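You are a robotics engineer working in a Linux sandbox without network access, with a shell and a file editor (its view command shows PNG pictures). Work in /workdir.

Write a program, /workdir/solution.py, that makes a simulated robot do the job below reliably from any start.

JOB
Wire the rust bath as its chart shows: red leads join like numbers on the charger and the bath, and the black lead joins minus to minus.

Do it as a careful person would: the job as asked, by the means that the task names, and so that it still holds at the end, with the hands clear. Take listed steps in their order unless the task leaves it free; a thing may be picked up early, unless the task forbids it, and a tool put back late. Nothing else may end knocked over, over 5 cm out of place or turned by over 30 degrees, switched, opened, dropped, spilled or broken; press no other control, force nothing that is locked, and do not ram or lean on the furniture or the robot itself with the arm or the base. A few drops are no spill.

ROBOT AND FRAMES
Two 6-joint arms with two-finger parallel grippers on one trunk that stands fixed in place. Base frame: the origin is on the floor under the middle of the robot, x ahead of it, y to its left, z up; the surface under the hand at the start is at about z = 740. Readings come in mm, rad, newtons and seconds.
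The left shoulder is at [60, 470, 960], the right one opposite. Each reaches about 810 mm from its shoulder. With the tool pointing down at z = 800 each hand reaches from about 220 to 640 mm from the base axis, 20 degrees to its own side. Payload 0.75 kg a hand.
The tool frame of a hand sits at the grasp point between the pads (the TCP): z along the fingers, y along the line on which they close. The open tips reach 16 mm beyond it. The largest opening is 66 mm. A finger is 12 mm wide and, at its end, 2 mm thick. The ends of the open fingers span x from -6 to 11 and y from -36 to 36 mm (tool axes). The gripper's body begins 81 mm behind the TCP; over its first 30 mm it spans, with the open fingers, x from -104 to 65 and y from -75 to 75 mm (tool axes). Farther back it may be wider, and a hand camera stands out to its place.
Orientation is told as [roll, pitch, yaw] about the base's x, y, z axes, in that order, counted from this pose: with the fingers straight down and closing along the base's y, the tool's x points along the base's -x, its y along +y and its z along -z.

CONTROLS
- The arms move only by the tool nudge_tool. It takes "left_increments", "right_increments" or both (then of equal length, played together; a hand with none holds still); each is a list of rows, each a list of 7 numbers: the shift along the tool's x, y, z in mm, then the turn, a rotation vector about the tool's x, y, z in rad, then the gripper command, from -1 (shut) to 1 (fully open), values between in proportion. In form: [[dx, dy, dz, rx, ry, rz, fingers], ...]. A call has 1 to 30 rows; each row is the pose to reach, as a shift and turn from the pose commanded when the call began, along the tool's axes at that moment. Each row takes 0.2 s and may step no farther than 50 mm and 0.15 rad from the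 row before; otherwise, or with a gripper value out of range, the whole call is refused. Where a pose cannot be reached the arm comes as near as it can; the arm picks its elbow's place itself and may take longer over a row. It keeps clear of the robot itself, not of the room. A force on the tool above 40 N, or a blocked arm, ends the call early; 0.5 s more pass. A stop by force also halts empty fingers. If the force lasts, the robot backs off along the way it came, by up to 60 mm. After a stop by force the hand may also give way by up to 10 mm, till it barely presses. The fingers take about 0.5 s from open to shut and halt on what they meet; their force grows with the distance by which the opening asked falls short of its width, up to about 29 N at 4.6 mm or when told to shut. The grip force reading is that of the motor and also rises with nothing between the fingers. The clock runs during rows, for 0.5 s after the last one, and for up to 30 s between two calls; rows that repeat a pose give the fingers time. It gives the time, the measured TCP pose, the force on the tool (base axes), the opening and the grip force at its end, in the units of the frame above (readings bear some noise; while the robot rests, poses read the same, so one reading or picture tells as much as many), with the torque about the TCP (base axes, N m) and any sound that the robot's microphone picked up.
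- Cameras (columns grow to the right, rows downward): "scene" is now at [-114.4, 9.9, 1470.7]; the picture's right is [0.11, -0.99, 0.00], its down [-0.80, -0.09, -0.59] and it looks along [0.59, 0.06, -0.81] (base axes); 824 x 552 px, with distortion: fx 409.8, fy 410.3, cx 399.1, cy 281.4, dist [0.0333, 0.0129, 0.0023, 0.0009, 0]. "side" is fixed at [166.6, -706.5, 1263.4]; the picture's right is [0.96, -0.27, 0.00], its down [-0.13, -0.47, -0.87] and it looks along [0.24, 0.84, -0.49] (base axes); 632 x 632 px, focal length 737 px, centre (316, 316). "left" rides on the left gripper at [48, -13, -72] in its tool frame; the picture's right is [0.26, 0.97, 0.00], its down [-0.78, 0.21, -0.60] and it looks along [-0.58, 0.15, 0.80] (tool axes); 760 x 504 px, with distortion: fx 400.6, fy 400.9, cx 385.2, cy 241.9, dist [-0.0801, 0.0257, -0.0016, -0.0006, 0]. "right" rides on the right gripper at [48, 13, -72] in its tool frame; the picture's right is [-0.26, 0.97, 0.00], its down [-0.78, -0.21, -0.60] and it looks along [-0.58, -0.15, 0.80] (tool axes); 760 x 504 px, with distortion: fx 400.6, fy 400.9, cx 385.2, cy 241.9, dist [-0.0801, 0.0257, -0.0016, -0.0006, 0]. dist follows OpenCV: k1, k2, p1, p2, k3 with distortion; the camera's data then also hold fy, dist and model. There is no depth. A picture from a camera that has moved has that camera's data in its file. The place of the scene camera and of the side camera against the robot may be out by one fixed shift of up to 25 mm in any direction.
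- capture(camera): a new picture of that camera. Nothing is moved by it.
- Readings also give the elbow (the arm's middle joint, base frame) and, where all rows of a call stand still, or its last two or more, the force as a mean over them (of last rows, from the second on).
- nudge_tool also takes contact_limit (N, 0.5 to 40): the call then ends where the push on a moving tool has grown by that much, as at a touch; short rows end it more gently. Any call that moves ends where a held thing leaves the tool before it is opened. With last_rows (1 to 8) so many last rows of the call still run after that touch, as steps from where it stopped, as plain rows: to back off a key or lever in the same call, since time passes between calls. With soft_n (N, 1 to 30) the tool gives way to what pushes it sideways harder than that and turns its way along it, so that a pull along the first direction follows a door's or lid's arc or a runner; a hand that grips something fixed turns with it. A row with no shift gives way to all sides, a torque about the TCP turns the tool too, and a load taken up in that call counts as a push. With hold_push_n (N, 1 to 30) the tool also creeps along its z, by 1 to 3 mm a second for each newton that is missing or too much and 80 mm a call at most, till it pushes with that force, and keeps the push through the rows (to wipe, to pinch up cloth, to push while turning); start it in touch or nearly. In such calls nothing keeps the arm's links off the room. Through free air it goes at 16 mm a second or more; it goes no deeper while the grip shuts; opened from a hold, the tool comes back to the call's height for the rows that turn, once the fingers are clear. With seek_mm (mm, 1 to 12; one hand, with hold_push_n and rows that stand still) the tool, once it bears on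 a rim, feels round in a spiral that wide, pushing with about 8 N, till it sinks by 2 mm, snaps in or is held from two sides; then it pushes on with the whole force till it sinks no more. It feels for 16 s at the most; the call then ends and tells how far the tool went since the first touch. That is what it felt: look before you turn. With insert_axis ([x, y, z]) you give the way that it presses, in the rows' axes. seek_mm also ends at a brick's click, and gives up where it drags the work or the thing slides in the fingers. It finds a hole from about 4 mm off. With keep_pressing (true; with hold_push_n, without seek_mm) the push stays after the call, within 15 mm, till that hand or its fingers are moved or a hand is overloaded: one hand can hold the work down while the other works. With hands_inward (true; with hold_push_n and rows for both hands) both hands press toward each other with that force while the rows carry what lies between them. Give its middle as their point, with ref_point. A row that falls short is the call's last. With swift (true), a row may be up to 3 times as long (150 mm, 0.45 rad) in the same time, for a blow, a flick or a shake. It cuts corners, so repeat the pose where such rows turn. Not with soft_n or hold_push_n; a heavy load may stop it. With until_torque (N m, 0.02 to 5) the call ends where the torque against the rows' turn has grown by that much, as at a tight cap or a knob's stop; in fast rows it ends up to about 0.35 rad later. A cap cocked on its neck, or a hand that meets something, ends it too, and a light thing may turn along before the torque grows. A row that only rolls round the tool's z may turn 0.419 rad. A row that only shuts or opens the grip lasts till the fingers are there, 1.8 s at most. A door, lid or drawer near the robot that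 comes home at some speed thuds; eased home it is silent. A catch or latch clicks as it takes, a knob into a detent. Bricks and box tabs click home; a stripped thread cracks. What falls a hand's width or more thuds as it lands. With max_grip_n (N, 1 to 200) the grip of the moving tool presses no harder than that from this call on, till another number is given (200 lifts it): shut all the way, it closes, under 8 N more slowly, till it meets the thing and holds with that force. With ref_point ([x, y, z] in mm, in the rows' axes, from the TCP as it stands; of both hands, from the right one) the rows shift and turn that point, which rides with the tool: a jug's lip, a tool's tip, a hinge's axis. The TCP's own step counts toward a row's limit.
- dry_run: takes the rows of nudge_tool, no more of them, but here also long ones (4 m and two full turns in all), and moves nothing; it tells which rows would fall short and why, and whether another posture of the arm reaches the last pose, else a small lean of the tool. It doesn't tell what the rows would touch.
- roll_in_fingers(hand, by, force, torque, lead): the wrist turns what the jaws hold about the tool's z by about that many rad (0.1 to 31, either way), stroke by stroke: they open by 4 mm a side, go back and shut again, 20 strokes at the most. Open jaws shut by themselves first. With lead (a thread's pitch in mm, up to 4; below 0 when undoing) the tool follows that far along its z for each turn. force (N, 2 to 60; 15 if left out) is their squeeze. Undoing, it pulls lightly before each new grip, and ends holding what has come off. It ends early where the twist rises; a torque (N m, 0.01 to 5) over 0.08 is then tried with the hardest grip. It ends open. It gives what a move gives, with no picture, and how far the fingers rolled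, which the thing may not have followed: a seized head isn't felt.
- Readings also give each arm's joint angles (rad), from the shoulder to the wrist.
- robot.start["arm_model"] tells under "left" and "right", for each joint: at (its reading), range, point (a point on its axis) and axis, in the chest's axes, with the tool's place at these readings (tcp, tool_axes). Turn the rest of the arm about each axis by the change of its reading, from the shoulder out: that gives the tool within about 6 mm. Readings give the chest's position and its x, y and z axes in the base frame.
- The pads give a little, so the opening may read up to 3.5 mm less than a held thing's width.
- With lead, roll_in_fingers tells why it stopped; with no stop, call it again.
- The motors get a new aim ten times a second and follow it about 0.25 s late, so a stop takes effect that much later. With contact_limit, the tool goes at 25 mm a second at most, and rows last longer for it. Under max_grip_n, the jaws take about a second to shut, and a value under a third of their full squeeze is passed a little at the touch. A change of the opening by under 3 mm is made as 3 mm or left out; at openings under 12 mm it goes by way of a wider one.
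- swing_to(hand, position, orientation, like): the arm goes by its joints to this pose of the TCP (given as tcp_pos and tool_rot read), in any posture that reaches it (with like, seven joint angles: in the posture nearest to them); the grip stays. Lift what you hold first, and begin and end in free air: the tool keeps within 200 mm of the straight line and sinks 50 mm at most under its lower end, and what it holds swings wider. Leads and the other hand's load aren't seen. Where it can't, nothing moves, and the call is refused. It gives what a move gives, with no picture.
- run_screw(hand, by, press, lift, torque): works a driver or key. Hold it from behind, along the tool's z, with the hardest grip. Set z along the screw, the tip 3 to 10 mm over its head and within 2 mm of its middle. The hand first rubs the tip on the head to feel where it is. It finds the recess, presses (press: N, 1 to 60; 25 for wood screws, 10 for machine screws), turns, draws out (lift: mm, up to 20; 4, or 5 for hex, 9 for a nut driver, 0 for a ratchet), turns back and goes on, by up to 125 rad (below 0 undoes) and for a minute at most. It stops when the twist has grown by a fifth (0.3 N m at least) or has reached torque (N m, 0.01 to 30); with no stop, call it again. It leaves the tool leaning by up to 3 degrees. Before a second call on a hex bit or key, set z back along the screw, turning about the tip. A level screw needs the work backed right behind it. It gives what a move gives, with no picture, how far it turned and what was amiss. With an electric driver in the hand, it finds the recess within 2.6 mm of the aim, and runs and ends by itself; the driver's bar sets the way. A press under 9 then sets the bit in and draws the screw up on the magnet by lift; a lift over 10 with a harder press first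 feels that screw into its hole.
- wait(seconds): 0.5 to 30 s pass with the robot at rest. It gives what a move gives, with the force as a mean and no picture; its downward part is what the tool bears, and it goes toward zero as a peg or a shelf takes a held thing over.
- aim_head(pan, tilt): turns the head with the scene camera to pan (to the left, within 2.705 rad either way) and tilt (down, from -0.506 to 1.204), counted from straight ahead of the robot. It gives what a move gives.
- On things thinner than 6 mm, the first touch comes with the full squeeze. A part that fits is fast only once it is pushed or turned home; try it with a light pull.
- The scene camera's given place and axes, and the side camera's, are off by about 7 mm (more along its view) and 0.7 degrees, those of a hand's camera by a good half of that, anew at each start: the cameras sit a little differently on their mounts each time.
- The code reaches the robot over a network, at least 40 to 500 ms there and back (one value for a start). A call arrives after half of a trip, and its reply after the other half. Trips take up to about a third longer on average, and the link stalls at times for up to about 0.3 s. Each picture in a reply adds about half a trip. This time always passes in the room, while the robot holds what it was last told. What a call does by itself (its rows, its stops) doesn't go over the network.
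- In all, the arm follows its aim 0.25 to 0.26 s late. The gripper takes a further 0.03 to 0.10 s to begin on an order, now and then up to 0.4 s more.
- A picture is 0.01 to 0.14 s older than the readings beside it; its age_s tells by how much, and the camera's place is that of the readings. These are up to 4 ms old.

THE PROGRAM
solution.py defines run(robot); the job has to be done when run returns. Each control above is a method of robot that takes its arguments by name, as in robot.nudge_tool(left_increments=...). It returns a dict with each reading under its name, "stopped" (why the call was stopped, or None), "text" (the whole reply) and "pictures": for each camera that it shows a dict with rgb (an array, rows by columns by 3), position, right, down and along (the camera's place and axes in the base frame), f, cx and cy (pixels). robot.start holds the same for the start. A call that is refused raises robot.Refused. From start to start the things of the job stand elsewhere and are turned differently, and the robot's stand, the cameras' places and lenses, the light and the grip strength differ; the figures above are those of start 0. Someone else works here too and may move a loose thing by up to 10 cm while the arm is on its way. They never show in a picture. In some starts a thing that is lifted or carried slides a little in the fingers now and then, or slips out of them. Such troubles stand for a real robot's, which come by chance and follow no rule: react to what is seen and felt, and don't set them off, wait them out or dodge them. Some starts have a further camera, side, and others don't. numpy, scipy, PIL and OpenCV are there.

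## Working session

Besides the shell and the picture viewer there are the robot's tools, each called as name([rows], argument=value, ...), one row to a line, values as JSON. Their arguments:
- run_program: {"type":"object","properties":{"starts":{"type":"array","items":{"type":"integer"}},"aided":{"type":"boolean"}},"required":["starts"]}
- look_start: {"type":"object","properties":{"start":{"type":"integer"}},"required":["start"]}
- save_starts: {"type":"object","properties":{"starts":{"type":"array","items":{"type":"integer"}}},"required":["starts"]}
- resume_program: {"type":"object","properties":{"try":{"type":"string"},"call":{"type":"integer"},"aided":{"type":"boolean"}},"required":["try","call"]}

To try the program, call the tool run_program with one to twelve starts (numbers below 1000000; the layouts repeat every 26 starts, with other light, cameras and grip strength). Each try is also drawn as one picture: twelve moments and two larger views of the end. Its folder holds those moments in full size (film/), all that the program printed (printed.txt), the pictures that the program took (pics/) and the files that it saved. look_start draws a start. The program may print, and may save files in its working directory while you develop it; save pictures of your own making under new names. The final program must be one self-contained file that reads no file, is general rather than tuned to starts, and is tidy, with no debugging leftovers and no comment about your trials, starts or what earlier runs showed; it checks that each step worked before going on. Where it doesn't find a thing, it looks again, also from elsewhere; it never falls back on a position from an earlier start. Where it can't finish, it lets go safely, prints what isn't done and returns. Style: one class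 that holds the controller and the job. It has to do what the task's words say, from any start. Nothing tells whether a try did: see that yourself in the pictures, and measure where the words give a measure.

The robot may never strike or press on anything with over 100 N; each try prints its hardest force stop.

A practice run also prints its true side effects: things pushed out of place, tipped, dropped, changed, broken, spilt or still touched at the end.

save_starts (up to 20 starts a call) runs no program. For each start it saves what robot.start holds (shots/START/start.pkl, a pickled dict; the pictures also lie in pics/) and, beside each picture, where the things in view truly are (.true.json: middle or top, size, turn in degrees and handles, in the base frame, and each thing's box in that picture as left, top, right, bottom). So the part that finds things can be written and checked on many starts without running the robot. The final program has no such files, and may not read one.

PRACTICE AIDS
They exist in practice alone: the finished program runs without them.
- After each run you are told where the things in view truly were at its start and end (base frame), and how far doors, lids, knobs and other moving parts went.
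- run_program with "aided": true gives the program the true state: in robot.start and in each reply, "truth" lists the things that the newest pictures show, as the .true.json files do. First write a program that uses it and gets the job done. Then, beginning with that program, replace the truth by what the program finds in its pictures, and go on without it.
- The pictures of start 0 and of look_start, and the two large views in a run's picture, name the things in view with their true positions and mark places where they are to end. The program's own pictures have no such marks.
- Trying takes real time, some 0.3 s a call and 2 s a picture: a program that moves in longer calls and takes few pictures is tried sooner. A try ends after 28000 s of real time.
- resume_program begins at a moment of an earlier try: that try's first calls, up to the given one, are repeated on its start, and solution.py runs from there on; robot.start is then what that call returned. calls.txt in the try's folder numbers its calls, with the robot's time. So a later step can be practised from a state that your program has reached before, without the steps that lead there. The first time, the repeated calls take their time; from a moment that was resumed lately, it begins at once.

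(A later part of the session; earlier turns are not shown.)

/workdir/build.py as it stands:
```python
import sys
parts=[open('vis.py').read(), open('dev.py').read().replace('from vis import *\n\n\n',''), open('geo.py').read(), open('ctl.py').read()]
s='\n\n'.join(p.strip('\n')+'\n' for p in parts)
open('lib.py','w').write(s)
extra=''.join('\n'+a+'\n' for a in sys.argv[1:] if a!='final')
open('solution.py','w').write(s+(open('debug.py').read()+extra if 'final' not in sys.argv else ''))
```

```bash
cd /workdir && ls && wc -l vis.py dev.py geo.py ctl.py debug.py build.py && cat ctl.py
```

```text
an1.py
an2.py
an3.py
an4.py
an5.py
an6.py
base.py
build.py
cal_f.py
camlib.py
ctl.py
ctl_v1.py
dbg.py
debug.py
dev.py
devfits.pkl
ds.py
e1.py
e10.py
e11.py
e2.py
e3.py
e4.py
e5.py
e6.py
e7.py
e8.py
e9.py
geo.py
kin.py
layouts.pkl
lib.py
montage.py
mounts.pkl
ov.py
pics
prep.py
pushes.py
rep.py
runs
shots
showrun.py
solution.py
start0
t0.py
t1.py
t2.py
t3.py
t4.py
t5.py
t6.py
t7.py
v
vis.py
  311 vis.py
  122 dev.py
   69 geo.py
  585 ctl.py
   85 debug.py
    6 build.py
 1178 total
class Mishap(Exception):
    """A step did not go as it should."""


class Wiring:
    """Joins the charger and the bath, one plug at a time."""

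    ORDER = ("2", "4", "minus", "3", "1")
    SLANT = np.radians(51)
    LOOKOUTS = ((35, 20, 90, 0.6), (45, 12, 35, 0.25), (20, 8, 11, 0))

    def __init__(self, robot):
        self.robot = robot
        self.last = robot.start
        self.shoulder = {hand: np.array(self.last["chest position"]) + np.array(self.last["chest axes"]).T
                         @ robot.start["arm_model"][hand]["point"][1] for hand in SIDES}
        self.grip = {hand: 66. for hand in SIDES}
        self.lag = {hand: np.zeros(6) for hand in SIDES}
        self.mount = {}
        for hand in SIDES:
            p, R = self.pose(hand)
            view = make_view(robot.start["pictures"][hand])
            at, axes = R.T @ (view.p - p), R.T @ view.R
            self.mount[hand] = Bag(told_p=at, told_R=axes, p=at, R=axes, quality=0.)
        self.offset = {hand: np.zeros(3) for hand in SIDES}
        self.devices = [charger_model(), bath_model()]
        for device in self.devices:
            device.p, device.heading, device.seen_by = None, 0., {}
        self.plugs = []
        self.held = None
        self.scene = None
        self.table = np.zeros(CELLS.shape[:2], bool)

    # ---------------------------------------------------------------- moving

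    def pose(self, hand):
        return (np.array(self.last[hand + "_tcp_pos"], float),
                Rotation.from_euler("xyz", self.last[hand + "_tool_rot"]).as_matrix() @ STRAIGHT_DOWN)

    def width(self, hand):
        return self.last[hand + "_grip_width"]

    def chain(self, hand, change=np.zeros(6)):
        """The tool's pose on the chest and its Jacobian, with the joints turned by change from their readings."""
        model, angles = self.robot.start["arm_model"][hand], self.last[hand + "_joint angles"]
        R, shift, joints = np.eye(3), np.zeros(3), []
        for i, more in zip(JOINTS, change):
            axis, point = R @ model["axis"][i], R @ model["point"][i] + shift
            joints.append((axis, point))
            swing = turn(axis * (angles[i] + more - model["at"][i]))
            R, shift = swing @ R, swing @ (shift - point) + point
        p = R @ model["tcp"] + shift
        return p, R @ np.transpose(model["tool_axes"]), np.stack([np.r_[np.cross(axis, p - point), axis] for axis, point in joints], 1)

    def joint_step(self, hand, twist):
        J = self.chain(hand)[2] * np.repeat([1, 200], 3)[:, None]
        return np.linalg.solve(J.T @ J + 25 * np.eye(6), J.T @ (twist * np.repeat([1, 200], 3)))

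    def send(self, hand, poses, origin=None, **options):
        """Plays poses, counted from origin, on one hand."""
        p, R = origin or self.pose(hand)
        fingers = float(np.clip(self.grip[hand] / 33 - 1, -1, 1))
        rows = [[*map(float, R.T @ (q - p)), *map(float, turn_of(R.T @ Q)), fingers] for q, Q in poses]
        try:
            self.last = self.robot.nudge_tool(**{hand + "_increments": rows}, **options)
        except self.robot.Refused as refusal:
            raise Mishap(f"a move was refused: {refusal}")
        if self.last["stopped"]:
            self.lag[hand] = PLAY * [0, 1, 0, 0, 0, 0]
        if self.held and self.held.hand == hand and self.width(hand) < 8:
            self.held.plug.p, self.held.plug.seen = np.r_[self.pose(hand)[0][:2], LYING], False
            self.held = None
            raise Mishap("the plug slipped out of the fingers")
        if self.last["stopped"]:
            raise Mishap(f"the {hand} arm was stopped: {self.last['stopped']}")

    def angles(self, hand, p, R):
        """Heading, lean and roll of a pose, with the heading counted round from the way the arm points."""
        heading, roll, lean = Rotation.from_matrix(R @ STRAIGHT_DOWN).as_euler("ZXY")
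        arm = heading_of(p - 200 * R[:, 2] - self.shoulder[hand])
        return np.array([arm + wrapped(heading - arm), -lean, roll])

    def path(self, hand, start, goal, step=35.):
        a, b = self.angles(hand, *start), self.angles(hand, *goal)
        n = int(max(np.linalg.norm(goal[0] - start[0]) / step, np.linalg.norm(b - a) / 0.115)) + 1
        return [(start[0] + k * (goal[0] - start[0]), tool_axes(*(a + k * (b - a)))) for k in np.arange(1, n + 1) / n]

    def move(self, hand, p, R, within=None, step=35.):
        """Goes straight to a pose through free air, then corrects on the readings till it is within so many mm."""
        for _ in range(6):
            poses = [self.pose(hand)] + self.path(hand, self.pose(hand), (p, R), step)
            if len(poses) <= 3:
                self.creep(hand, p, R)
            else:
                self.send(hand, poses[1:21])
                self.lag[hand] = PLAY * np.sign(self.joint_step(hand, twist_between(*poses[:21][-2:])))
            if len(poses) <= 21:
                break
        for _ in range(5):
            miss = twist_between(self.pose(hand), (p, R))
            if np.linalg.norm(miss[:3]) > 45 or np.linalg.norm(miss[3:]) > 0.25:
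                raise Mishap(f"the {hand} arm fell short")
            if not within or np.linalg.norm(miss * [1, 1, 0.5, 100, 100, 100]) < within:
                break
            self.creep(hand, p, R)

    def creep(self, hand, p, R, free=True, push=0.):
        """A short, exact move. Each joint is told to go further by the lag of its friction, and by what it gives under
        a downward push (N) on the held pin. In free air that lag is known anew for each joint that moves."""
        start, lag, J = self.pose(hand), self.lag[hand], self.chain(hand)[2]
        step = self.joint_step(hand, twist_between(start, (p, R)))
        lead = np.where(np.abs(step) > 0.0005, np.sign(step) * PLAY, np.clip(lag, -PLAY, PLAY))
        first = lead
        if push:
            load = np.r_[-push * UP, np.cross(R @ (self.held.p + TIP * self.held.axis), -push * UP)]
            first, lead = lag, np.sign(self.joint_step(hand, load * [1, 1, 1, 0, 0, 0])) * PLAY + J.T @ load / STIFFNESS
        knots = [lag, first, lead + step]
        changes = [a + k * (b - a) for a, b in zip(knots, knots[1:])
                   for n in [int(np.linalg.norm(J @ (b - a) * np.repeat([1, 150], 3)) / (4 if push else 14)) + 1] for k in np.arange(1, n + 1) / n]
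        self.send(hand, [self.chain(hand, change)[:2] for change in changes[-30:]], self.chain(hand, lag)[:2])
        moved = self.joint_step(hand, twist_between(start, self.pose(hand)))
        lag = lead + step - moved
        self.lag[hand] = np.where(np.abs(moved) > 0.0026, np.sign(moved) * PLAY, np.clip(lag, -PLAY, PLAY)) if free else lag

    def lower(self, hand, p, R, doubt):
        """Lowers the hand on the vertical through p till it rests lightly on something, which is due within doubt mm of p.

        Returns how high above p it stands."""
        now = self.pose(hand)[0][2] - p[2]
        for height in np.arange(doubt + 4, -doubt - 5, -2.5):
            if height < now - 1:
                self.creep(hand, p + height * UP, R, free=height > doubt)
                before, now = now, self.pose(hand)[0][2] - p[2]
                if height <= doubt and now > height + 2.2 and now > before - 1.2:
                    break
        return now

    def set_grip(self, hand, width):
        self.grip[hand] = width
        self.send(hand, [self.pose(hand)] * 3)

    def park(self, hand):
        home = np.array([300., 430 * SIDES[hand], 1030])
        p, R = self.pose(hand)
        if np.linalg.norm(p - home) < 40:
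            return
        if p[2] < 900:
            self.move(hand, np.r_[p[:2] - unit(p[:2] - self.shoulder[hand][:2]) * (p[0] > 380) * 30, 920], R)
        self.grip[hand] = 66.
        self.move(hand, home, STRAIGHT_DOWN, step=45.)

    # ---------------------------------------------------------------- reach and room

    def ease(self, hand, p, R):
        """How far the arm stays from its limits at a pose: at least 1 when at ease, below 0 when it can't get there."""
        upper, fore = 305.9, 300.
        wrist = p - 200 * R[:, 2] - self.shoulder[hand]
        far = np.linalg.norm(wrist)
        if not 150 < far < 600:
            return -1 - abs(far - 600) / 100
        out, rise = level(heading_of(wrist)), np.arcsin(wrist[2] / far)
        shoulder = rise + np.arccos((upper ** 2 + far ** 2 - fore ** 2) / (2 * upper * far))
        slope = rise - np.arccos((fore ** 2 + far ** 2 - upper ** 2) / (2 * fore * far))
        forearm, side, z = out * np.cos(slope) + UP * np.sin(slope), np.cross(UP, out), R[:, 2]
        hinge = unit(np.cross(forearm, z))
        bend = np.arccos(np.clip(forearm @ z, -1, 1))
        twist = np.arctan2(z @ side, z @ np.cross(side, forearm))
        spin = np.arctan2(R[:, 1] @ np.cross(z, hinge), R[:, 1] @ hinge)
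        return min((598 - far) / 40, (shoulder - 0.2) / 0.1, (bend - 0.2) / 0.25, (2.12 - bend) / 0.15,
                   (2.75 - abs(twist)) / 0.3, (2.85 - abs(spin)) / 0.3)

    def socket(self, device, name):
        return device.p + turn(UP * device.heading) @ device.sockets[name]

    def room(self, hand, p, R, width, but=None):
        """The gap between the gripper and the fixed or standing things; p is in the scene camera's reckoning."""
        local, finger = gripper_points(hand, width)
        points = local @ R.T + p
        gaps = [points[~finger, 2].min() - TABLE - 9,
                box_distance(points + self.offset[hand], np.array([-130., 0, 633]), 0, [300, 900, 200]).min() - 5]
        for device in self.devices:
            for x, deep, wide, top in device.solids:
                centre = device.p + x * level(device.heading) + (top - 100 - device.top) * UP
                gaps.append(box_distance(points, centre, device.heading, [deep, wide, 100]).min() + 5 * (device is but))
            gaps += [box_distance(points, self.socket(device, name) + UP * 20, 0, [7, 7, 22]).min() for name in device.filled]
        for plug in self.plugs:
            if plug.socket is None and plug.seen and plug is not but and points[:, 2].min() < TABLE + 40:
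                gaps.append(box_distance(points, plug.p, heading_of(plug.axis), [14, 6, 6]).min() + 7)
        return min(gaps)

    def grasp(self, p, axis, slant, roll, flip=False):
        """The pose and the opening that take a lying plug, with the fingers at slant to its axis and their tips on the table."""
        R = tool_axes(heading_of(axis) + np.pi * (not flip), slant - np.pi / 2, roll)
        width = 31 - 22 * abs(roll)
        low = -np.min(np.stack(grid((-1.6, 8.3), (-width / 2 - 2, width / 2 + 2), [15]), 1) @ R[2])
        rise = unit(UP - R[:, 1] * R[2, 1])
        return p - axis * (10 if slant < 1.1 else 0) + rise * (low - 7.5) / rise[2], R, width

    def grasp_merit(self, hand, plug, p, axis, style):
        q, R, width = self.grasp(p, axis, *style)
        merit = min(1, *(self.ease(hand, q + self.offset[hand] + UP * up, R) for up in (0, 90)))
        return min(merit, (self.room(hand, q, R, width, plug) - 4) / 10) if merit > 0 else merit

    def best_grasp(self, hand, plug, to_insert):
        """The best way for a hand to take a lying plug, as (merit, style); merit is below 0 if there is none."""
        if to_insert:
            styles = [(self.SLANT + more, roll, False) for more in (0, 0.08) for roll in (0, -0.13, 0.13)]
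        else:
            styles = [(slant, roll, flip) for slant in (np.pi / 2, 1.25) for roll in (0, -0.13, 0.13, -0.24, 0.24, -0.33, 0.33)
                      for flip in (False, True)]
        return max((self.grasp_merit(hand, plug, plug.p, plug.axis, style)
                    * (1 - 1.8 * abs(style[1]) - 0.8 * abs(style[0] - styles[0][0])), style) for style in styles)

    def plugging_pose(self, hand, socket, heading, held, back=0., aside=0., up=0., lean=0.):
        """The pose that holds the tip of the pin so far before a socket, to the hand's own side of it and above it."""
        R, left = tool_axes(heading, self.SLANT), np.cross(UP, level(heading))
        R = turn(left * lean) @ aligning(R @ held.axis, -UP) @ R
        return socket - back * level(heading) + aside * SIDES[hand] * left + up * UP - R @ (held.p + TIP * held.axis), R

    def best_heading(self, hand, device, name):
        """The best side from which a hand can plug into a socket, as (merit, heading)."""
        axis = np.array([np.sin(self.SLANT), 0, np.cos(self.SLANT)])
        held = Bag(p=9 * axis + [-4, 0, 3], axis=axis)
        socket = self.socket(device, name)
        shift = device.seen_by[hand].p - device.p if hand in device.seen_by else self.offset[hand]
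        ranked = []
        for heading in device.heading + np.radians(np.arange(-60, 61, 7.5)):
            poses = [self.plugging_pose(hand, socket, heading, held, *at) for at in ((0, 0, -16), (0, 6, 0), (45, 0, 0), *self.LOOKOUTS)]
            merit = min(1, *(self.ease(hand, p + shift, R) for p, R in poses))
            if merit > 0:
                merit = min(merit, *((self.room(hand, p, R, 26, device) - 1) / 8 for p, R in poses))
                merit *= 1 - 0.5 * abs(heading - device.heading)
            ranked.append((merit, heading))
        return max(ranked)

    # ---------------------------------------------------------------- looking

    def look(self, hand):
        """A picture of a hand's camera, placed by the fingers that it sees."""
        view, mount, width = make_view(self.robot.capture(camera=hand)["pictures"][hand]), self.mount[hand], self.width(hand)
        R = view.R @ mount.told_R.T
        p = view.p - R @ mount.told_p
        if mount.quality < 0.9 and width > 25:
            view.p, view.R = mount.told_p, mount.told_R
            fingers = finger_outline(width)
            fit = fit_outline(view, lambda x: placed(fingers, x[:3] + view.p - turn(x[3:]) @ view.p, turn(x[3:])),
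                              [4, 4, 4, .005, .005, .005], [40, 30, 20, 10, 5, 3, 2])
            if fit.good.mean() > max(mount.quality, 0.4):
                back = turn(-fit.x[3:])
                mount.p, mount.R, mount.quality = mount.told_p - back @ fit.x[:3], back @ mount.told_R, fit.good.mean()
        view.p, view.R, view.tcp = p + R @ mount.p, R @ mount.R, p
        view.hidden = finger_mask(view, p, R, width)
        return view

    def open_table(self, view, spots, margin=4.):
        """Which spots lie before or beside the devices, and are not covered by them in the picture."""
< truncated lines 320-370 >
...ED else 2):
                self.plugs.append(Bag(p=plug.p, axis=plug.axis, colour=plug.colour, seen=True, mate=None, socket=None))
        self.pair()

    def pair(self):
        """Finds out which plugs are the two ends of one lead, by following the cords over the table."""
        for colour in (RED, DARK):
            single = [plug for plug in self.plugs if plug.mate is None and plug.colour == colour]
            if len(single) < 2:
                continue
            length = cord_lengths(self.scene, np.array([plug.p - 28 * plug.axis for plug in single]), colour)
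            left = [i for i, plug in enumerate(single) if plug.axis[1] > 0]
            right = [i for i, plug in enumerate(single) if plug.axis[1] <= 0]
            cost = np.array([[length[i, j] + 0.03 * (single[i].p[0] - single[j].p[0]) ** 2 for j in right] for i in left])
            for i, j in zip(*linear_sum_assignment(cost.reshape(len(left), len(right)))):
                single[left[i]].mate, single[right[j]].mate = single[right[j]], single[left[i]]

    def spot(self, hand, plug):
        """Finds a plug in the picture of a hand above it, by the pattern that it makes with its neighbours."""
        view = self.look(hand)
        seen = [other for other in lying_plugs(view) if other.edges > 0.62 and other.paint > 0.2]
        known = [other for other in self.plugs if other.socket is None]
        best = (-np.inf, None)
        for a in seen:
            for b in known:
                shift = a.p - b.p
                if a.colour != b.colour or np.linalg.norm((shift - self.offset[hand])[:2]) > 60:
                    continue
                merit, match = -np.linalg.norm((shift - self.offset[hand])[:2]) / 40, None
                for c in seen:
                    gaps = [np.linalg.norm((c.p - d.p - shift)[:2]) + 99 * (c.colour != d.colour) + 20 * (1 - c.axis @ d.axis) for d in known]
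                    merit += max(0, 1 - min(gaps) / 18)
                    if known[int(np.argmin(gaps))] is plug and min(gaps) < 14:
                        match = c
                best = max(best, (merit, match), key=lambda entry: entry[0])
        if best[1] is None:
            raise Mishap("the plug is not where it was")
        return best[1].p, best[1].axis

    def gauge(self, view, anew=False):
        """Measures how the plug sits in the fingers, and hides it in the view."""
        held, mount = self.held, self.mount[self.held.hand]
        own = Bag(**{**vars(view), "p": mount.p, "R": mount.R, "edge": view.hue})
        own.hidden = finger_mask(own, np.zeros(3), np.eye(3), self.width(held.hand) + 1, [-SIDES[held.hand]])
        best = fit_held(own, held.p, held.axis, held.plug.colour, False)
        if anew or best.ends < 0.7:
            moved = fit_held(own, held.p * [1, 0, 1], unit(held.axis * [1, 0, 1]), held.plug.colour, True)
            if anew or moved.ends > best.ends + 0.2:
                best = moved
        if best.score < 0.45 or best.ends < 0.3:
            held.axis = None
            raise Mishap("the plug does not sit well in the fingers")
        held.p, held.axis = best.p, best.axis
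        hull = cv2.convexHull(best.fit.px.round().astype(np.int32))
        view.hidden |= cv2.fillConvexPoly(np.zeros(view.hidden.shape, np.uint8), hull, 1).astype(bool)

    def sight(self, hand, device, name, span):
        """Finds a device, due within span mm, in a hand's picture. Its top is level, which tells how the hand truly stands."""
        view = self.look(hand)
        if self.held:
            self.gauge(view)
        known = self.belief(hand, device)
        view.p, view.R = view.tcp + known.tilt @ (view.p - view.tcp), known.tilt @ view.R
        upright = turn(UP * device.heading)
        spread = np.repeat([10, .06], 3) * min(1, span / 25)
        found = find_device(view, device, known.p, upright, span, 0.15 * (span > 20), spread, min(6., 1 + span / 5), view.tcp)
        if found.score < 0.3 and found.discs[name] < 14:
            raise Mishap(f"the {hand} hand does not see the {device.name}")
        wrong = upright @ found.R.T
        device.seen_by[hand] = Bag(p=view.tcp + wrong @ (found.p - view.tcp), tilt=wrong @ known.tilt)

    def belief(self, hand, device):
        """Where a device stands by a hand's readings, and the turn that takes the read axes of its tool to the true ones."""
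        return device.seen_by.get(hand) or Bag(p=device.p + self.offset[hand], tilt=np.eye(3))

    # ---------------------------------------------------------------- handling

    def take(self, hand, plug, to_insert):
        merit, style = self.best_grasp(hand, plug, to_insert)
        q, R, width = self.grasp(plug.p + self.offset[hand], plug.axis, *style)
        self.grip[hand] = 66.
        self.move(hand, q + UP * 150 - 30 * level(heading_of(q - self.shoulder[hand])), R)
        self.move(hand, q + UP * 90, R)
        p, axis = self.spot(hand, plug)
        self.grip[hand] = width
        for height in (40, 17, 17, 17):
            q, R, _ = self.grasp(p, axis, *style)
            self.move(hand, q + UP * height, R, within=2.)
            view = self.look(hand)
            seen = [other for other in lying_plugs(view, p[2], allowed=lambda spots: np.linalg.norm(spots - p, axis=1) < 30)
                    if other.colour == plug.colour and other.edges > 0.5 and np.linalg.norm(other.p - p) < 20]
            if not seen:
                raise Mishap("the plug is no longer under the hand")
            p, axis = seen[0].p, unit(seen[0].axis * [1, 1, 0])
            q, R, _ = self.grasp(p, axis, *style)
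            if height < 20 and np.linalg.norm((q - self.pose(hand)[0])[:2]) < 2.5:
                break
        self.offset[hand] = (p - plug.p) * [1, 1, 0]
        self.lower(hand, q, R, 6)
        self.set_grip(hand, 0.)
        if not 11 < self.width(hand) < 17:
            self.set_grip(hand, 32.)
            raise Mishap("the fingers did not close on the plug")
        q, R = self.pose(hand)
        self.held = Bag(hand=hand, plug=plug, p=R.T @ (np.r_[p[:2], q[2] - 6] - q), axis=R.T @ axis, style=style, floor=q[2])
        self.move(hand, q + UP * 90, R, step=25.)
        self.gauge(self.look(hand), anew=True)

    def lay(self, p, axis, roll):
        """Lays the held plug on the table."""
        held, hand = self.held, self.held.hand
        q, R, _ = self.grasp(p + self.offset[hand], axis, held.style[0], roll, held.style[2])
        self.move(hand, q + UP * 90, R)
        self.move(hand, q + UP * 25, R, within=3.)
        self.lower(hand, q, R, 12)
        held.plug.p, held.plug.axis = p, axis
        self.held = None
        self.set_grip(hand, 30.)
        self.move(hand, self.pose(hand)[0] + UP * 60, R)

    def aim(self, device, name, heading, *offsets):
        """The pose to ask of the holding hand so that the pin truly stands at these offsets from a socket."""
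        known = self.belief(self.held.hand, device)
        p, R = self.plugging_pose(self.held.hand, self.socket(device, name) + known.p - device.p, heading, self.held, *offsets)
        return p, known.tilt.T @ R

    def sound(self, device, name):
        """With the pin resting on a device's top, learns how far it is from the camera, which a picture tells only roughly."""
        held, hand = self.held, self.held.hand
        self.sight(hand, device, name, 2)
        (p, R), known = self.pose(hand), self.belief(hand, device)
        ball, R = held.p + (TIP - PIN) * held.axis, known.tilt @ R
        ray = unit(ball - self.mount[hand].p)
        held.p = held.p + ray * np.clip((known.p[2] + PIN - (p + R @ ball)[2]) / (R @ ray)[2], -6, 6)

    def press(self, top):
        """Pushes the held plug down ever harder from where its pin has come to rest; top is the hand's height with the pin's
        tip at the rim. Tells whether it snapped home, and how deep it went."""
        hand, force = self.held.hand, 5.
        line, R = self.pose(hand)
        depth = top - line[2]
        for _ in range(20):
            p = self.pose(hand)[0]
            line = p if depth < 5 else line
            self.creep(hand, np.r_[line[:2], p[2]], R, free=False, push=force)
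            before, depth = depth, top - self.pose(hand)[0][2]
            home = "snap" in self.last["text"]
            force += 3 * (depth < before + 1.5)
            if home or force > (30 if depth > 2.5 else 11):
                break
        self.creep(hand, *self.pose(hand), free=False)
        return home, depth

    def insert(self, device, name):
        held, hand = self.held, self.held.hand
        _, heading = self.best_heading(hand, device, name)
        p, R = self.aim(device, name, heading, *self.LOOKOUTS[0])
        q, _ = self.pose(hand)
        self.move(hand, np.r_[0.7 * q[:2] + 0.3 * p[:2], p[2]], R)
        for offsets, within, span in zip(self.LOOKOUTS, (None, 5., 2.), (110, 18, 6)):
            self.move(hand, *self.aim(device, name, heading, *offsets), within=within)
            self.sight(hand, device, name, span)
        for aside in (6.5, 0, 0, 0):
            self.move(hand, *self.aim(device, name, heading, 0, aside, 8), within=2.)
            p, R = self.aim(device, name, heading, 0, aside)
            self.lower(hand, p, R, 3)
            home, depth = self.press(p[2]) if aside == 0 else (False, 0)
            if depth > 2.5:
                break
            self.sound(device, name)
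            self.creep(hand, self.pose(hand)[0] + 9 * UP, R)
        else:
            raise Mishap("the pin does not find the hole")
        self.look(hand)
        self.held = None
        held.plug.socket, device.filled[name] = (device, name), held.plug
        self.set_grip(hand, 26.)
        p, R = self.pose(hand)
        self.move(hand, p - 45 * level(heading) + 16 * UP, R)
        self.move(hand, p - 70 * level(heading) + 90 * UP, R)
        return home, depth

    # ---------------------------------------------------------------- the job

    def anchor(self, plug):
        return plug.p if plug.socket is None else self.socket(*plug.socket) + 40 * UP

    def free_places(self, plug):
        """Spots and directions on the table where a plug may be laid, with their costs, the best first."""
        busy = np.maximum(cord_map(self.scene, RED), cord_map(self.scene, DARK)) > 0.7
        busy &= box_distance(CELLS, plug.p - 4 * plug.axis, heading_of(plug.axis), [40, 16, 99]) > 0
        gap = CELL * cv2.distanceTransform((~busy).astype(np.uint8), cv2.DIST_L2, 5)
        solid = np.min([box_distance(CELLS, device.p, device.heading, [*device.half, 200]) for device in self.devices], 0)
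        spots = CELLS[::3, ::3][(self.table & (gap > 5) & (solid > 14))[::3, ::3]] * [1, 1, 0] + LYING * UP
        spots = spots[self.open_table(self.scene, spots, 14)]
        index, heading = grid(np.arange(len(spots)), np.radians(np.arange(0, 360, 12)))
        spots, axes = spots[index], np.c_[np.cos(heading), np.sin(heading), 0 * heading]
        cost = np.linalg.norm(spots - plug.p, axis=1) / 250 + 0.4 * (1 - axes @ plug.axis)
        for s, t, need in ((-20, 0, 7), (-10, 0, 11), (0, 0, 11), (10, 0, 11), (20, 0, 5), (28, 0, 5), (2, 16, 7), (2, -16, 7)):
            cells = cell_of(spots + s * axes + t * np.cross(UP, axes))
            cost += 0.6 * np.maximum(1 - gap[cells] / need, 0) + 9 * (solid[cells] < need + 2)
        if plug.mate is not None:
            span = np.linalg.norm(spots - 24 * axes - self.anchor(plug.mate), axis=1)
            cost += np.maximum(span - (CORD - 60 if plug.mate.socket else CORD + 20), 0) / (10 if plug.mate.socket else 100)
        return [(spots[i], axes[i], cost[i]) for i in np.argsort(cost)[:6000]]

    def better_place(self, plug, taker):
        """A hand to move a plug, and a place from which the hand named taker can take it for plugging."""
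        ways = {hand: self.best_grasp(hand, plug, False) for hand in SIDES}
        best = (np.inf,)
        for p, axis, cost in self.free_places(plug):
            if cost > best[0]:
                break
            merit = self.grasp_merit(taker, plug, p, axis, (self.SLANT, 0, False))
            for hand, (own, (slant, _, flip)) in ways.items():
                if merit > 0.45 and own > 0 and self.grasp_merit(hand, plug, p, axis, (slant, 0, flip)) > 0.45:
                    best = min(best, (cost + 1 - merit + 1 - own, hand, p, axis), key=lambda way: way[0])
        if len(best) == 1:
            raise Mishap("there is no way to move the plug to a better place")
        return best

    def shift(self, plug, taker):
        _, hand, p, axis = self.better_place(plug, taker)
        self.take(hand, plug, False)
        self.lay(p, axis, 0)

    def way(self, plug, device, name):
        """The cost of putting a plug into a socket, the hand that does it, and whether it can take the plug as it lies."""
        ways = []
        for hand in SIDES:
            reach = self.best_heading(hand, device, name)[0]
            take = self.best_grasp(hand, plug, True)[0]
            ways.append(((1 - reach) * 2 + 50 * (reach <= 0.1) + (1 - take if take > 0 else 3), hand, take > 0))
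        return min(ways)

    def next_step(self, name):
        """The plug to handle next for this pair of sockets, and the device that it goes into."""
        empty = [device for device in self.devices if name not in device.filled]
        if len(empty) == 1:
            first = next(device.filled[name] for device in self.devices if name in device.filled)
            return first.mate, empty[0]
        colour = DARK if name == "minus" else RED
        loose = [plug for plug in self.plugs if plug.colour == colour and plug.socket is None and plug.mate and plug.mate.socket is None]
        if not loose:
            raise Mishap("no lead is in sight")
        far = max(loose, key=lambda plug: plug.p[0] + plug.mate.p[0])
        steps = []
        for plug in (far, far.mate):
            for device, other in (empty, empty[::-1]):
                pull = np.linalg.norm(self.socket(device, name) - plug.mate.p) - (CORD - 110)
                steps.append((self.way(plug, device, name)[0] + self.way(plug.mate, other, name)[0] + max(pull, 0) / 60, plug, device))
        return min(steps, key=lambda step: step[0])[1:]

    def wire(self, name):
        for _ in range(8):
            if all(name in device.filled for device in self.devices):
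                return
            try:
                self.survey()
                plug, device = self.next_step(name)
                _, hand, ready = self.way(plug, device, name)
                if ready:
                    self.take(hand, plug, True)
                    self.insert(device, name)
                else:
                    self.shift(plug, hand)
            except Mishap as mishap:
                print(f"lead {name}: {mishap}")
                if self.held:
                    raise

    def run(self):
        for name in self.ORDER:
            self.wire(name)
        self.survey()


def run(robot):
    Wiring(robot).run()
```

```bash
cd /workdir && cat geo.py debug.py build.py
```

```text
SIDES = {"left": 1, "right": -1}
STRAIGHT_DOWN = np.diag([-1., 1., -1.])
TABLE = 740.
LYING = TABLE + 7.5
CORD = 490.
JOINTS = (0, 1, 3, 4, 5, 6)
PLAY = np.radians([0.16, 0.8, 0.34, 0.05, 0.2, 0.05])
STIFFNESS = 1000 * np.array([150., 230, 260, 57, 87, 10])


def tool_axes(heading, lean=0., roll=0.):
    """A tool that faces heading, with its fingers leaning that way and rolled about that direction."""
    return Rotation.from_euler("ZXY", [heading, roll, -lean]).as_matrix() @ STRAIGHT_DOWN


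def level(heading):
    return np.array([np.cos(heading), np.sin(heading), 0.])


def heading_of(v):
    return np.arctan2(v[1], v[0])


def wrapped(angle):
    return (angle + np.pi) % (2 * np.pi) - np.pi


def aligning(a, b):
    """The least turn that takes the direction a to b."""
    return turn(unit(np.cross(a, b)) * np.arccos(np.clip(a @ b, -1, 1)))


def gripper_points(hand, width):
    """Points on the hull of the gripper in tool axes, and which of them lie on the fingers."""
    fingers = [(x, side * (width / 2 + 2 + 0.3 * (16 - z)), z) for side in (1, -1) for z in (15, 5, -8, -22, -36, -50, -62)
               for x in (min(8 + 0.3 * (16 - z), 28), max(-2 - 0.39 * (16 - z), -28))]
    body = np.vstack([np.stack(grid(*part), 1) for part in (
        ((-20, 0, 20), np.linspace(-75, 75, 13), [-73]), ((-32, 32), np.linspace(-75, 75, 7), [-100]),
        ((45, 65), np.array((-10, 0, 10)) - 16 * SIDES[hand], (-73, -93)),
        ((-65, -106), (-21, 0, 21), [-105]), ([-118], (-21, 0, 21), [-133]), ((-35, 35), (-35, 0, 35), (-140, -180, -220)))])
    return np.vstack([fingers, body]), np.arange(len(fingers) + len(body)) < len(fingers)


def box_distance(points, centre, heading, half):
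    d = np.abs((points - centre) @ turn(UP * heading)) - half
    return np.linalg.norm(np.maximum(d, 0), axis=-1) + np.minimum(d.max(-1), 0)


def twist_between(start, goal):
    return np.r_[goal[0] - start[0], turn_of(goal[1] @ start[1].T)]


def fit_held(view, p, axis, colour, search):
    """Fits a plug between the fingers, in tool axes: about the given pose, or after a search all round it."""
    across = np.array([0., 1, 0])
    if search:
        along, deep, pitch = grid(np.arange(-12, 13.), np.arange(-8, 9, 2.), np.arange(-.4, .41, .1))
        shifts, turns = p + along[:, None] * axis + deep[:, None] * np.cross(axis, across), turn(pitch[:, None] * across)
        best = edge_support(view, placed(plug_outline(view.p, p, axis, colour), -p, np.eye(3)), shifts, turns, 3.).argmax()
        p, axis = shifts[best], turns[best] @ axis
    away = np.cross(axis, across)

    def pose(x):
        return p + x[0] * axis + x[1] * away + x[2] * across, turn(x[3] * across + x[4] * away) @ axis

    spread, reaches = ([4, 3, .5, .1, .02], [6, 3, 2, 2]) if search else ([.5, .2, .3, .003, .005], [3, 2])
    fit = fit_outline(view, lambda x: plug_outline(view.p, *pose(x), colour), spread, reaches)
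    p, axis = pose(fit.x)
    return Bag(p=p, axis=axis, fit=fit, ends=fit.good[ENDS].mean(), score=fit.good.sum() / max(fit.shown.sum(), 30))


# ======== development only ========
import time as _time, pickle as _pickle, traceback as _tb
from PIL import Image as _Image, ImageDraw as _Draw
np.set_printoptions(precision=1, suppress=True, linewidth=250)
_log = open("log.txt", "w"); _views = []; _S = Bag(depth=0, n=0, truth=None, w=None)
def L(*a): print(" " * _S.depth + " ".join(str(x) for x in a), file=_log, flush=True)
def _s(v):
    if isinstance(v, Bag):
        if hasattr(v, "name"): return v.name
        if hasattr(v, "rgb"): return "view"
        if hasattr(v, "colour"): return "plug%s%s" % ("RGK"[v.colour], v.p[:2].round())
        return "bag"
    if isinstance(v, np.ndarray):
        if v.shape == (3, 3): return "R" + str(np.degrees(Rotation.from_matrix(v @ STRAIGHT_DOWN).as_euler("ZXY")).round())
        return str(v.round(2))
    if isinstance(v, (tuple, list)): return "(" + ",".join(_s(x) for x in v[:8]) + ")"
    if isinstance(v, float): return "%.2f" % v
    return str(v)
def _flush():
    while _views:
        n, v, fits = _views.pop()
        im = _Image.fromarray((255 * (v.rgb / 255.) ** .8).astype(np.uint8)); d = _Draw.Draw(im)
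        for f in fits:
            for p, g, s in zip(f.px, f.good, f.shown):
                if s: d.rectangle([p[0] - .5, p[1] - .5, p[0] + .5, p[1] + .5], fill=(0, 255, 0) if g > .4 else (255, 0, 255))
        im.save("o%03d.jpg" % n, quality=88)
def _rec(name, pick):
    f = globals()[name]
    def g(view, *a, **k):
        r = f(view, *a, **k)
        if _views: _views[-1][2].extend(pick(r))
        if name == "find_device": L("  dev", a[0].name, r.p, np.degrees(turn_of(r.R @ a[2].T)), "d", r.p - a[1], "score %.2f" % r.score, [int(x) for x in r.discs.values()])
        if name == "fit_held": L("  held", a[3], "%.2f %.2f" % (r.score, r.ends), r.p, "slant %.1f" % np.degrees(np.arctan2(r.axis[0], r.axis[2])))
        if name == "lying_plugs": L("  plugs", " ".join("%s%s%d/%d" % ("RGK"[p.colour], p.p.round().astype(int), p.paint * 100, p.edges * 100) for p in r if p.edges > .4))
        return r
    globals()[name] = g
_rec("find_device", lambda r: [r.fit]); _rec("lying_plugs", lambda r: [p.fit for p in r if p.edges > .45]); _rec("fit_held", lambda r: [r.fit])
_mv = make_view
def make_view(pic):
    _flush(); v = _mv(pic); _views.append((_S.n, v, [])); return v
class _Robot:
    def __init__(s, r): s.r = r; s.start = r.start; s.Refused = r.Refused
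    def __getattr__(s, name):
        def f(**k):
            r = getattr(s.r, name)(**k); _S.n += 1
            if name == "capture":
                T = r.get("truth"); o = ""
                if T and k["camera"] != "scene":
                    p = _S.w.pose(k["camera"])[0]; P = [t for t in T if "plug" in t["name"]]
                    if P: t = min(P, key=lambda t: np.linalg.norm(t["centre"] - p)); o = "true %s tilt %s yaw %s" % (t["centre"], t["tilt"], t["yaw"])
                L("  #%d pic" % _S.n, k["camera"], o)
            elif name == "nudge_tool":
                h = "left" if "left_increments" in k else "right"; opt = {a: b for a, b in k.items() if "incr" not in a and a != "insert_axis"}
                extra = [l.replace("the commanded pose is now the measured one", "RB").replace(" tool went since the first touch", "").replace("the force on the tool changed", "touch")[:110] for l in r["text"].split("\n") if l and not l.startswith(("left_", "right_", "time", "chest", "head ", "left joints allow", "right joints allow"))]
                L("  #%d t%.0f" % (_S.n, r["time_s"]), h[0], len(k[h + "_increments"]), _S.goal, "->", np.array(r[h + "_tcp_pos"]), "F", np.array(r[h + "_force"]).round(), "w", r[h + "_grip_width"], opt or "", extra or "")
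            return r
        return f
def _trace(name):
    f = getattr(Wiring, name)
    def g(self, *a, **k):
        _S.w = self; L(name, *map(_s, a)); _S.depth += 1
        try:
            r = f(self, *a, **k)
            if name == "sound": L("= sounded", self.held.p)
            elif r is not None: L("=", _s(r))
            if name == "take": L("mount", [(m.p - m.told_p, round(m.quality, 2)) for m in self.mount.values()], "offset", list(self.offset.values()))
            return r
        except Mishap as m:
            L("!!", m); raise
        finally: _S.depth -= 1
    setattr(Wiring, name, g)
for _n in "wire survey next_step take lay insert shift spot sound lower recover press search drag reseat".split():
    if hasattr(Wiring, _n): _trace(_n)
def _goal(name):
    f = getattr(Wiring, name)
    def g(self, hand, p, R, *a, **k):
        _S.goal = "%s%s%s" % (name[0], p, " F%d" % k["push"] if k.get("push") else ""); r = f(self, hand, p, R, *a, **k); _S.goal = ""; return r
    setattr(Wiring, name, g)
_S.goal = ""; _goal("move"); _goal("creep")
def run(robot):
    try: Wiring(_Robot(robot)).run()
    except Exception: L(_tb.format_exc()); print(_tb.format_exc()[-300:])
    _flush()
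import sys
parts=[open('vis.py').read(), open('dev.py').read().replace('from vis import *\n\n\n',''), open('geo.py').read(), open('ctl.py').read()]
s='\n\n'.join(p.strip('\n')+'\n' for p in parts)
open('lib.py','w').write(s)
extra=''.join('\n'+a+'\n' for a in sys.argv[1:] if a!='final')
open('solution.py','w').write(s+(open('debug.py').read()+extra if 'final' not in sys.argv else ''))
```

```bash
cd /workdir && sed -n 232,300p ctl.py
```

```text
                merit *= 1 - 0.5 * abs(heading - device.heading)
            ranked.append((merit, heading))
        return max(ranked)

    # ---------------------------------------------------------------- looking

    def look(self, hand):
        """A picture of a hand's camera, placed by the fingers that it sees."""
        view, mount, width = make_view(self.robot.capture(camera=hand)["pictures"][hand]), self.mount[hand], self.width(hand)
        R = view.R @ mount.told_R.T
        p = view.p - R @ mount.told_p
        if mount.quality < 0.9 and width > 25:
            view.p, view.R = mount.told_p, mount.told_R
            fingers = finger_outline(width)
            fit = fit_outline(view, lambda x: placed(fingers, x[:3] + view.p - turn(x[3:]) @ view.p, turn(x[3:])),
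                              [4, 4, 4, .005, .005, .005], [40, 30, 20, 10, 5, 3, 2])
            if fit.good.mean() > max(mount.quality, 0.4):
                back = turn(-fit.x[3:])
                mount.p, mount.R, mount.quality = mount.told_p - back @ fit.x[:3], back @ mount.told_R, fit.good.mean()
        view.p, view.R, view.tcp = p + R @ mount.p, R @ mount.R, p
        view.hidden = finger_mask(view, p, R, width)
        return view

    def open_table(self, view, spots, margin=4.):
        """Which spots lie before or beside the devices, and are not covered by them in the picture."""
        free = spots[:, 0] < max(device.p[0] for device in self.devices) + 70
        for device in self.devices:
            for z in np.linspace(LYING, device.top, 6):
                at = spots + (view.p - spots) * (z - LYING) / (view.p[2] - LYING)
                free &= box_distance(at, device.p, device.heading, [*device.half, 200]) > margin - 12 * (z > LYING)
        return free

    def find_devices(self, view):
        for device in self.devices:
            guess = (np.array([520, 50, device.top]), np.eye(3), 300) if device.p is None else (device.p, turn(UP * device.heading), 130)
            found = find_device(view, device, *guess, 0.55, [8, 8, .5, .005, .005, .08], 8)
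            if found.score < 0.3:
                raise Mishap(f"the {device.name} is not in sight")
            for known in device.seen_by.values():
                known.p = known.p + found.p - device.p
            device.p, device.heading = found.p, heading_of(found.R[:, 0])

    def survey(self):
        """With the hands out of the way, finds the devices and the loose plugs."""
        for hand in SIDES:
            self.park(hand)
        if self.scene is None:
            self.last = self.robot.aim_head(pan=0.1, tilt=0.9)
        self.scene = make_view(self.robot.capture(camera="scene")["pictures"]["scene"])
        self.find_devices(self.scene)
        seen = [plug for plug in lying_plugs(self.scene, lift=0.5, allowed=lambda spots: self.open_table(self.scene, spots))
                if plug.edges > 0.55 and plug.paint > 0.22]
        self.follow(seen)
        self.table |= self.spanned()

    def spanned(self):
        """The cells between the things that stand and lie on the table."""
        points = [device.p + turn(UP * device.heading) @ [0, side * device.half[1], 0] for device in self.devices for side in (1, -1)]
        points += [plug.p + s * plug.axis for plug in self.plugs if plug.socket is None and plug.seen for s in (-24, 30)]
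        hull = cv2.convexHull(np.stack(cell_of(np.array(points))[::-1], 1).astype(np.int32))
        return cv2.fillConvexPoly(np.zeros(self.table.shape, np.uint8), hull, 1).astype(bool)

    def follow(self, seen):
        """Matches the plugs in a picture to those known; the rest are new."""
        loose = [plug for plug in self.plugs if plug.socket is None]
        cost = np.array([[np.sqrt(np.linalg.norm(a.p - b.p)) + 3 * (1 - a.axis @ b.axis) * a.seen + 1000 * (a.colour != b.colour)
                          - 8 * b.edges for b in seen] for a in loose]).reshape(len(loose), len(seen))
        for plug in loose:
            plug.seen = False
```

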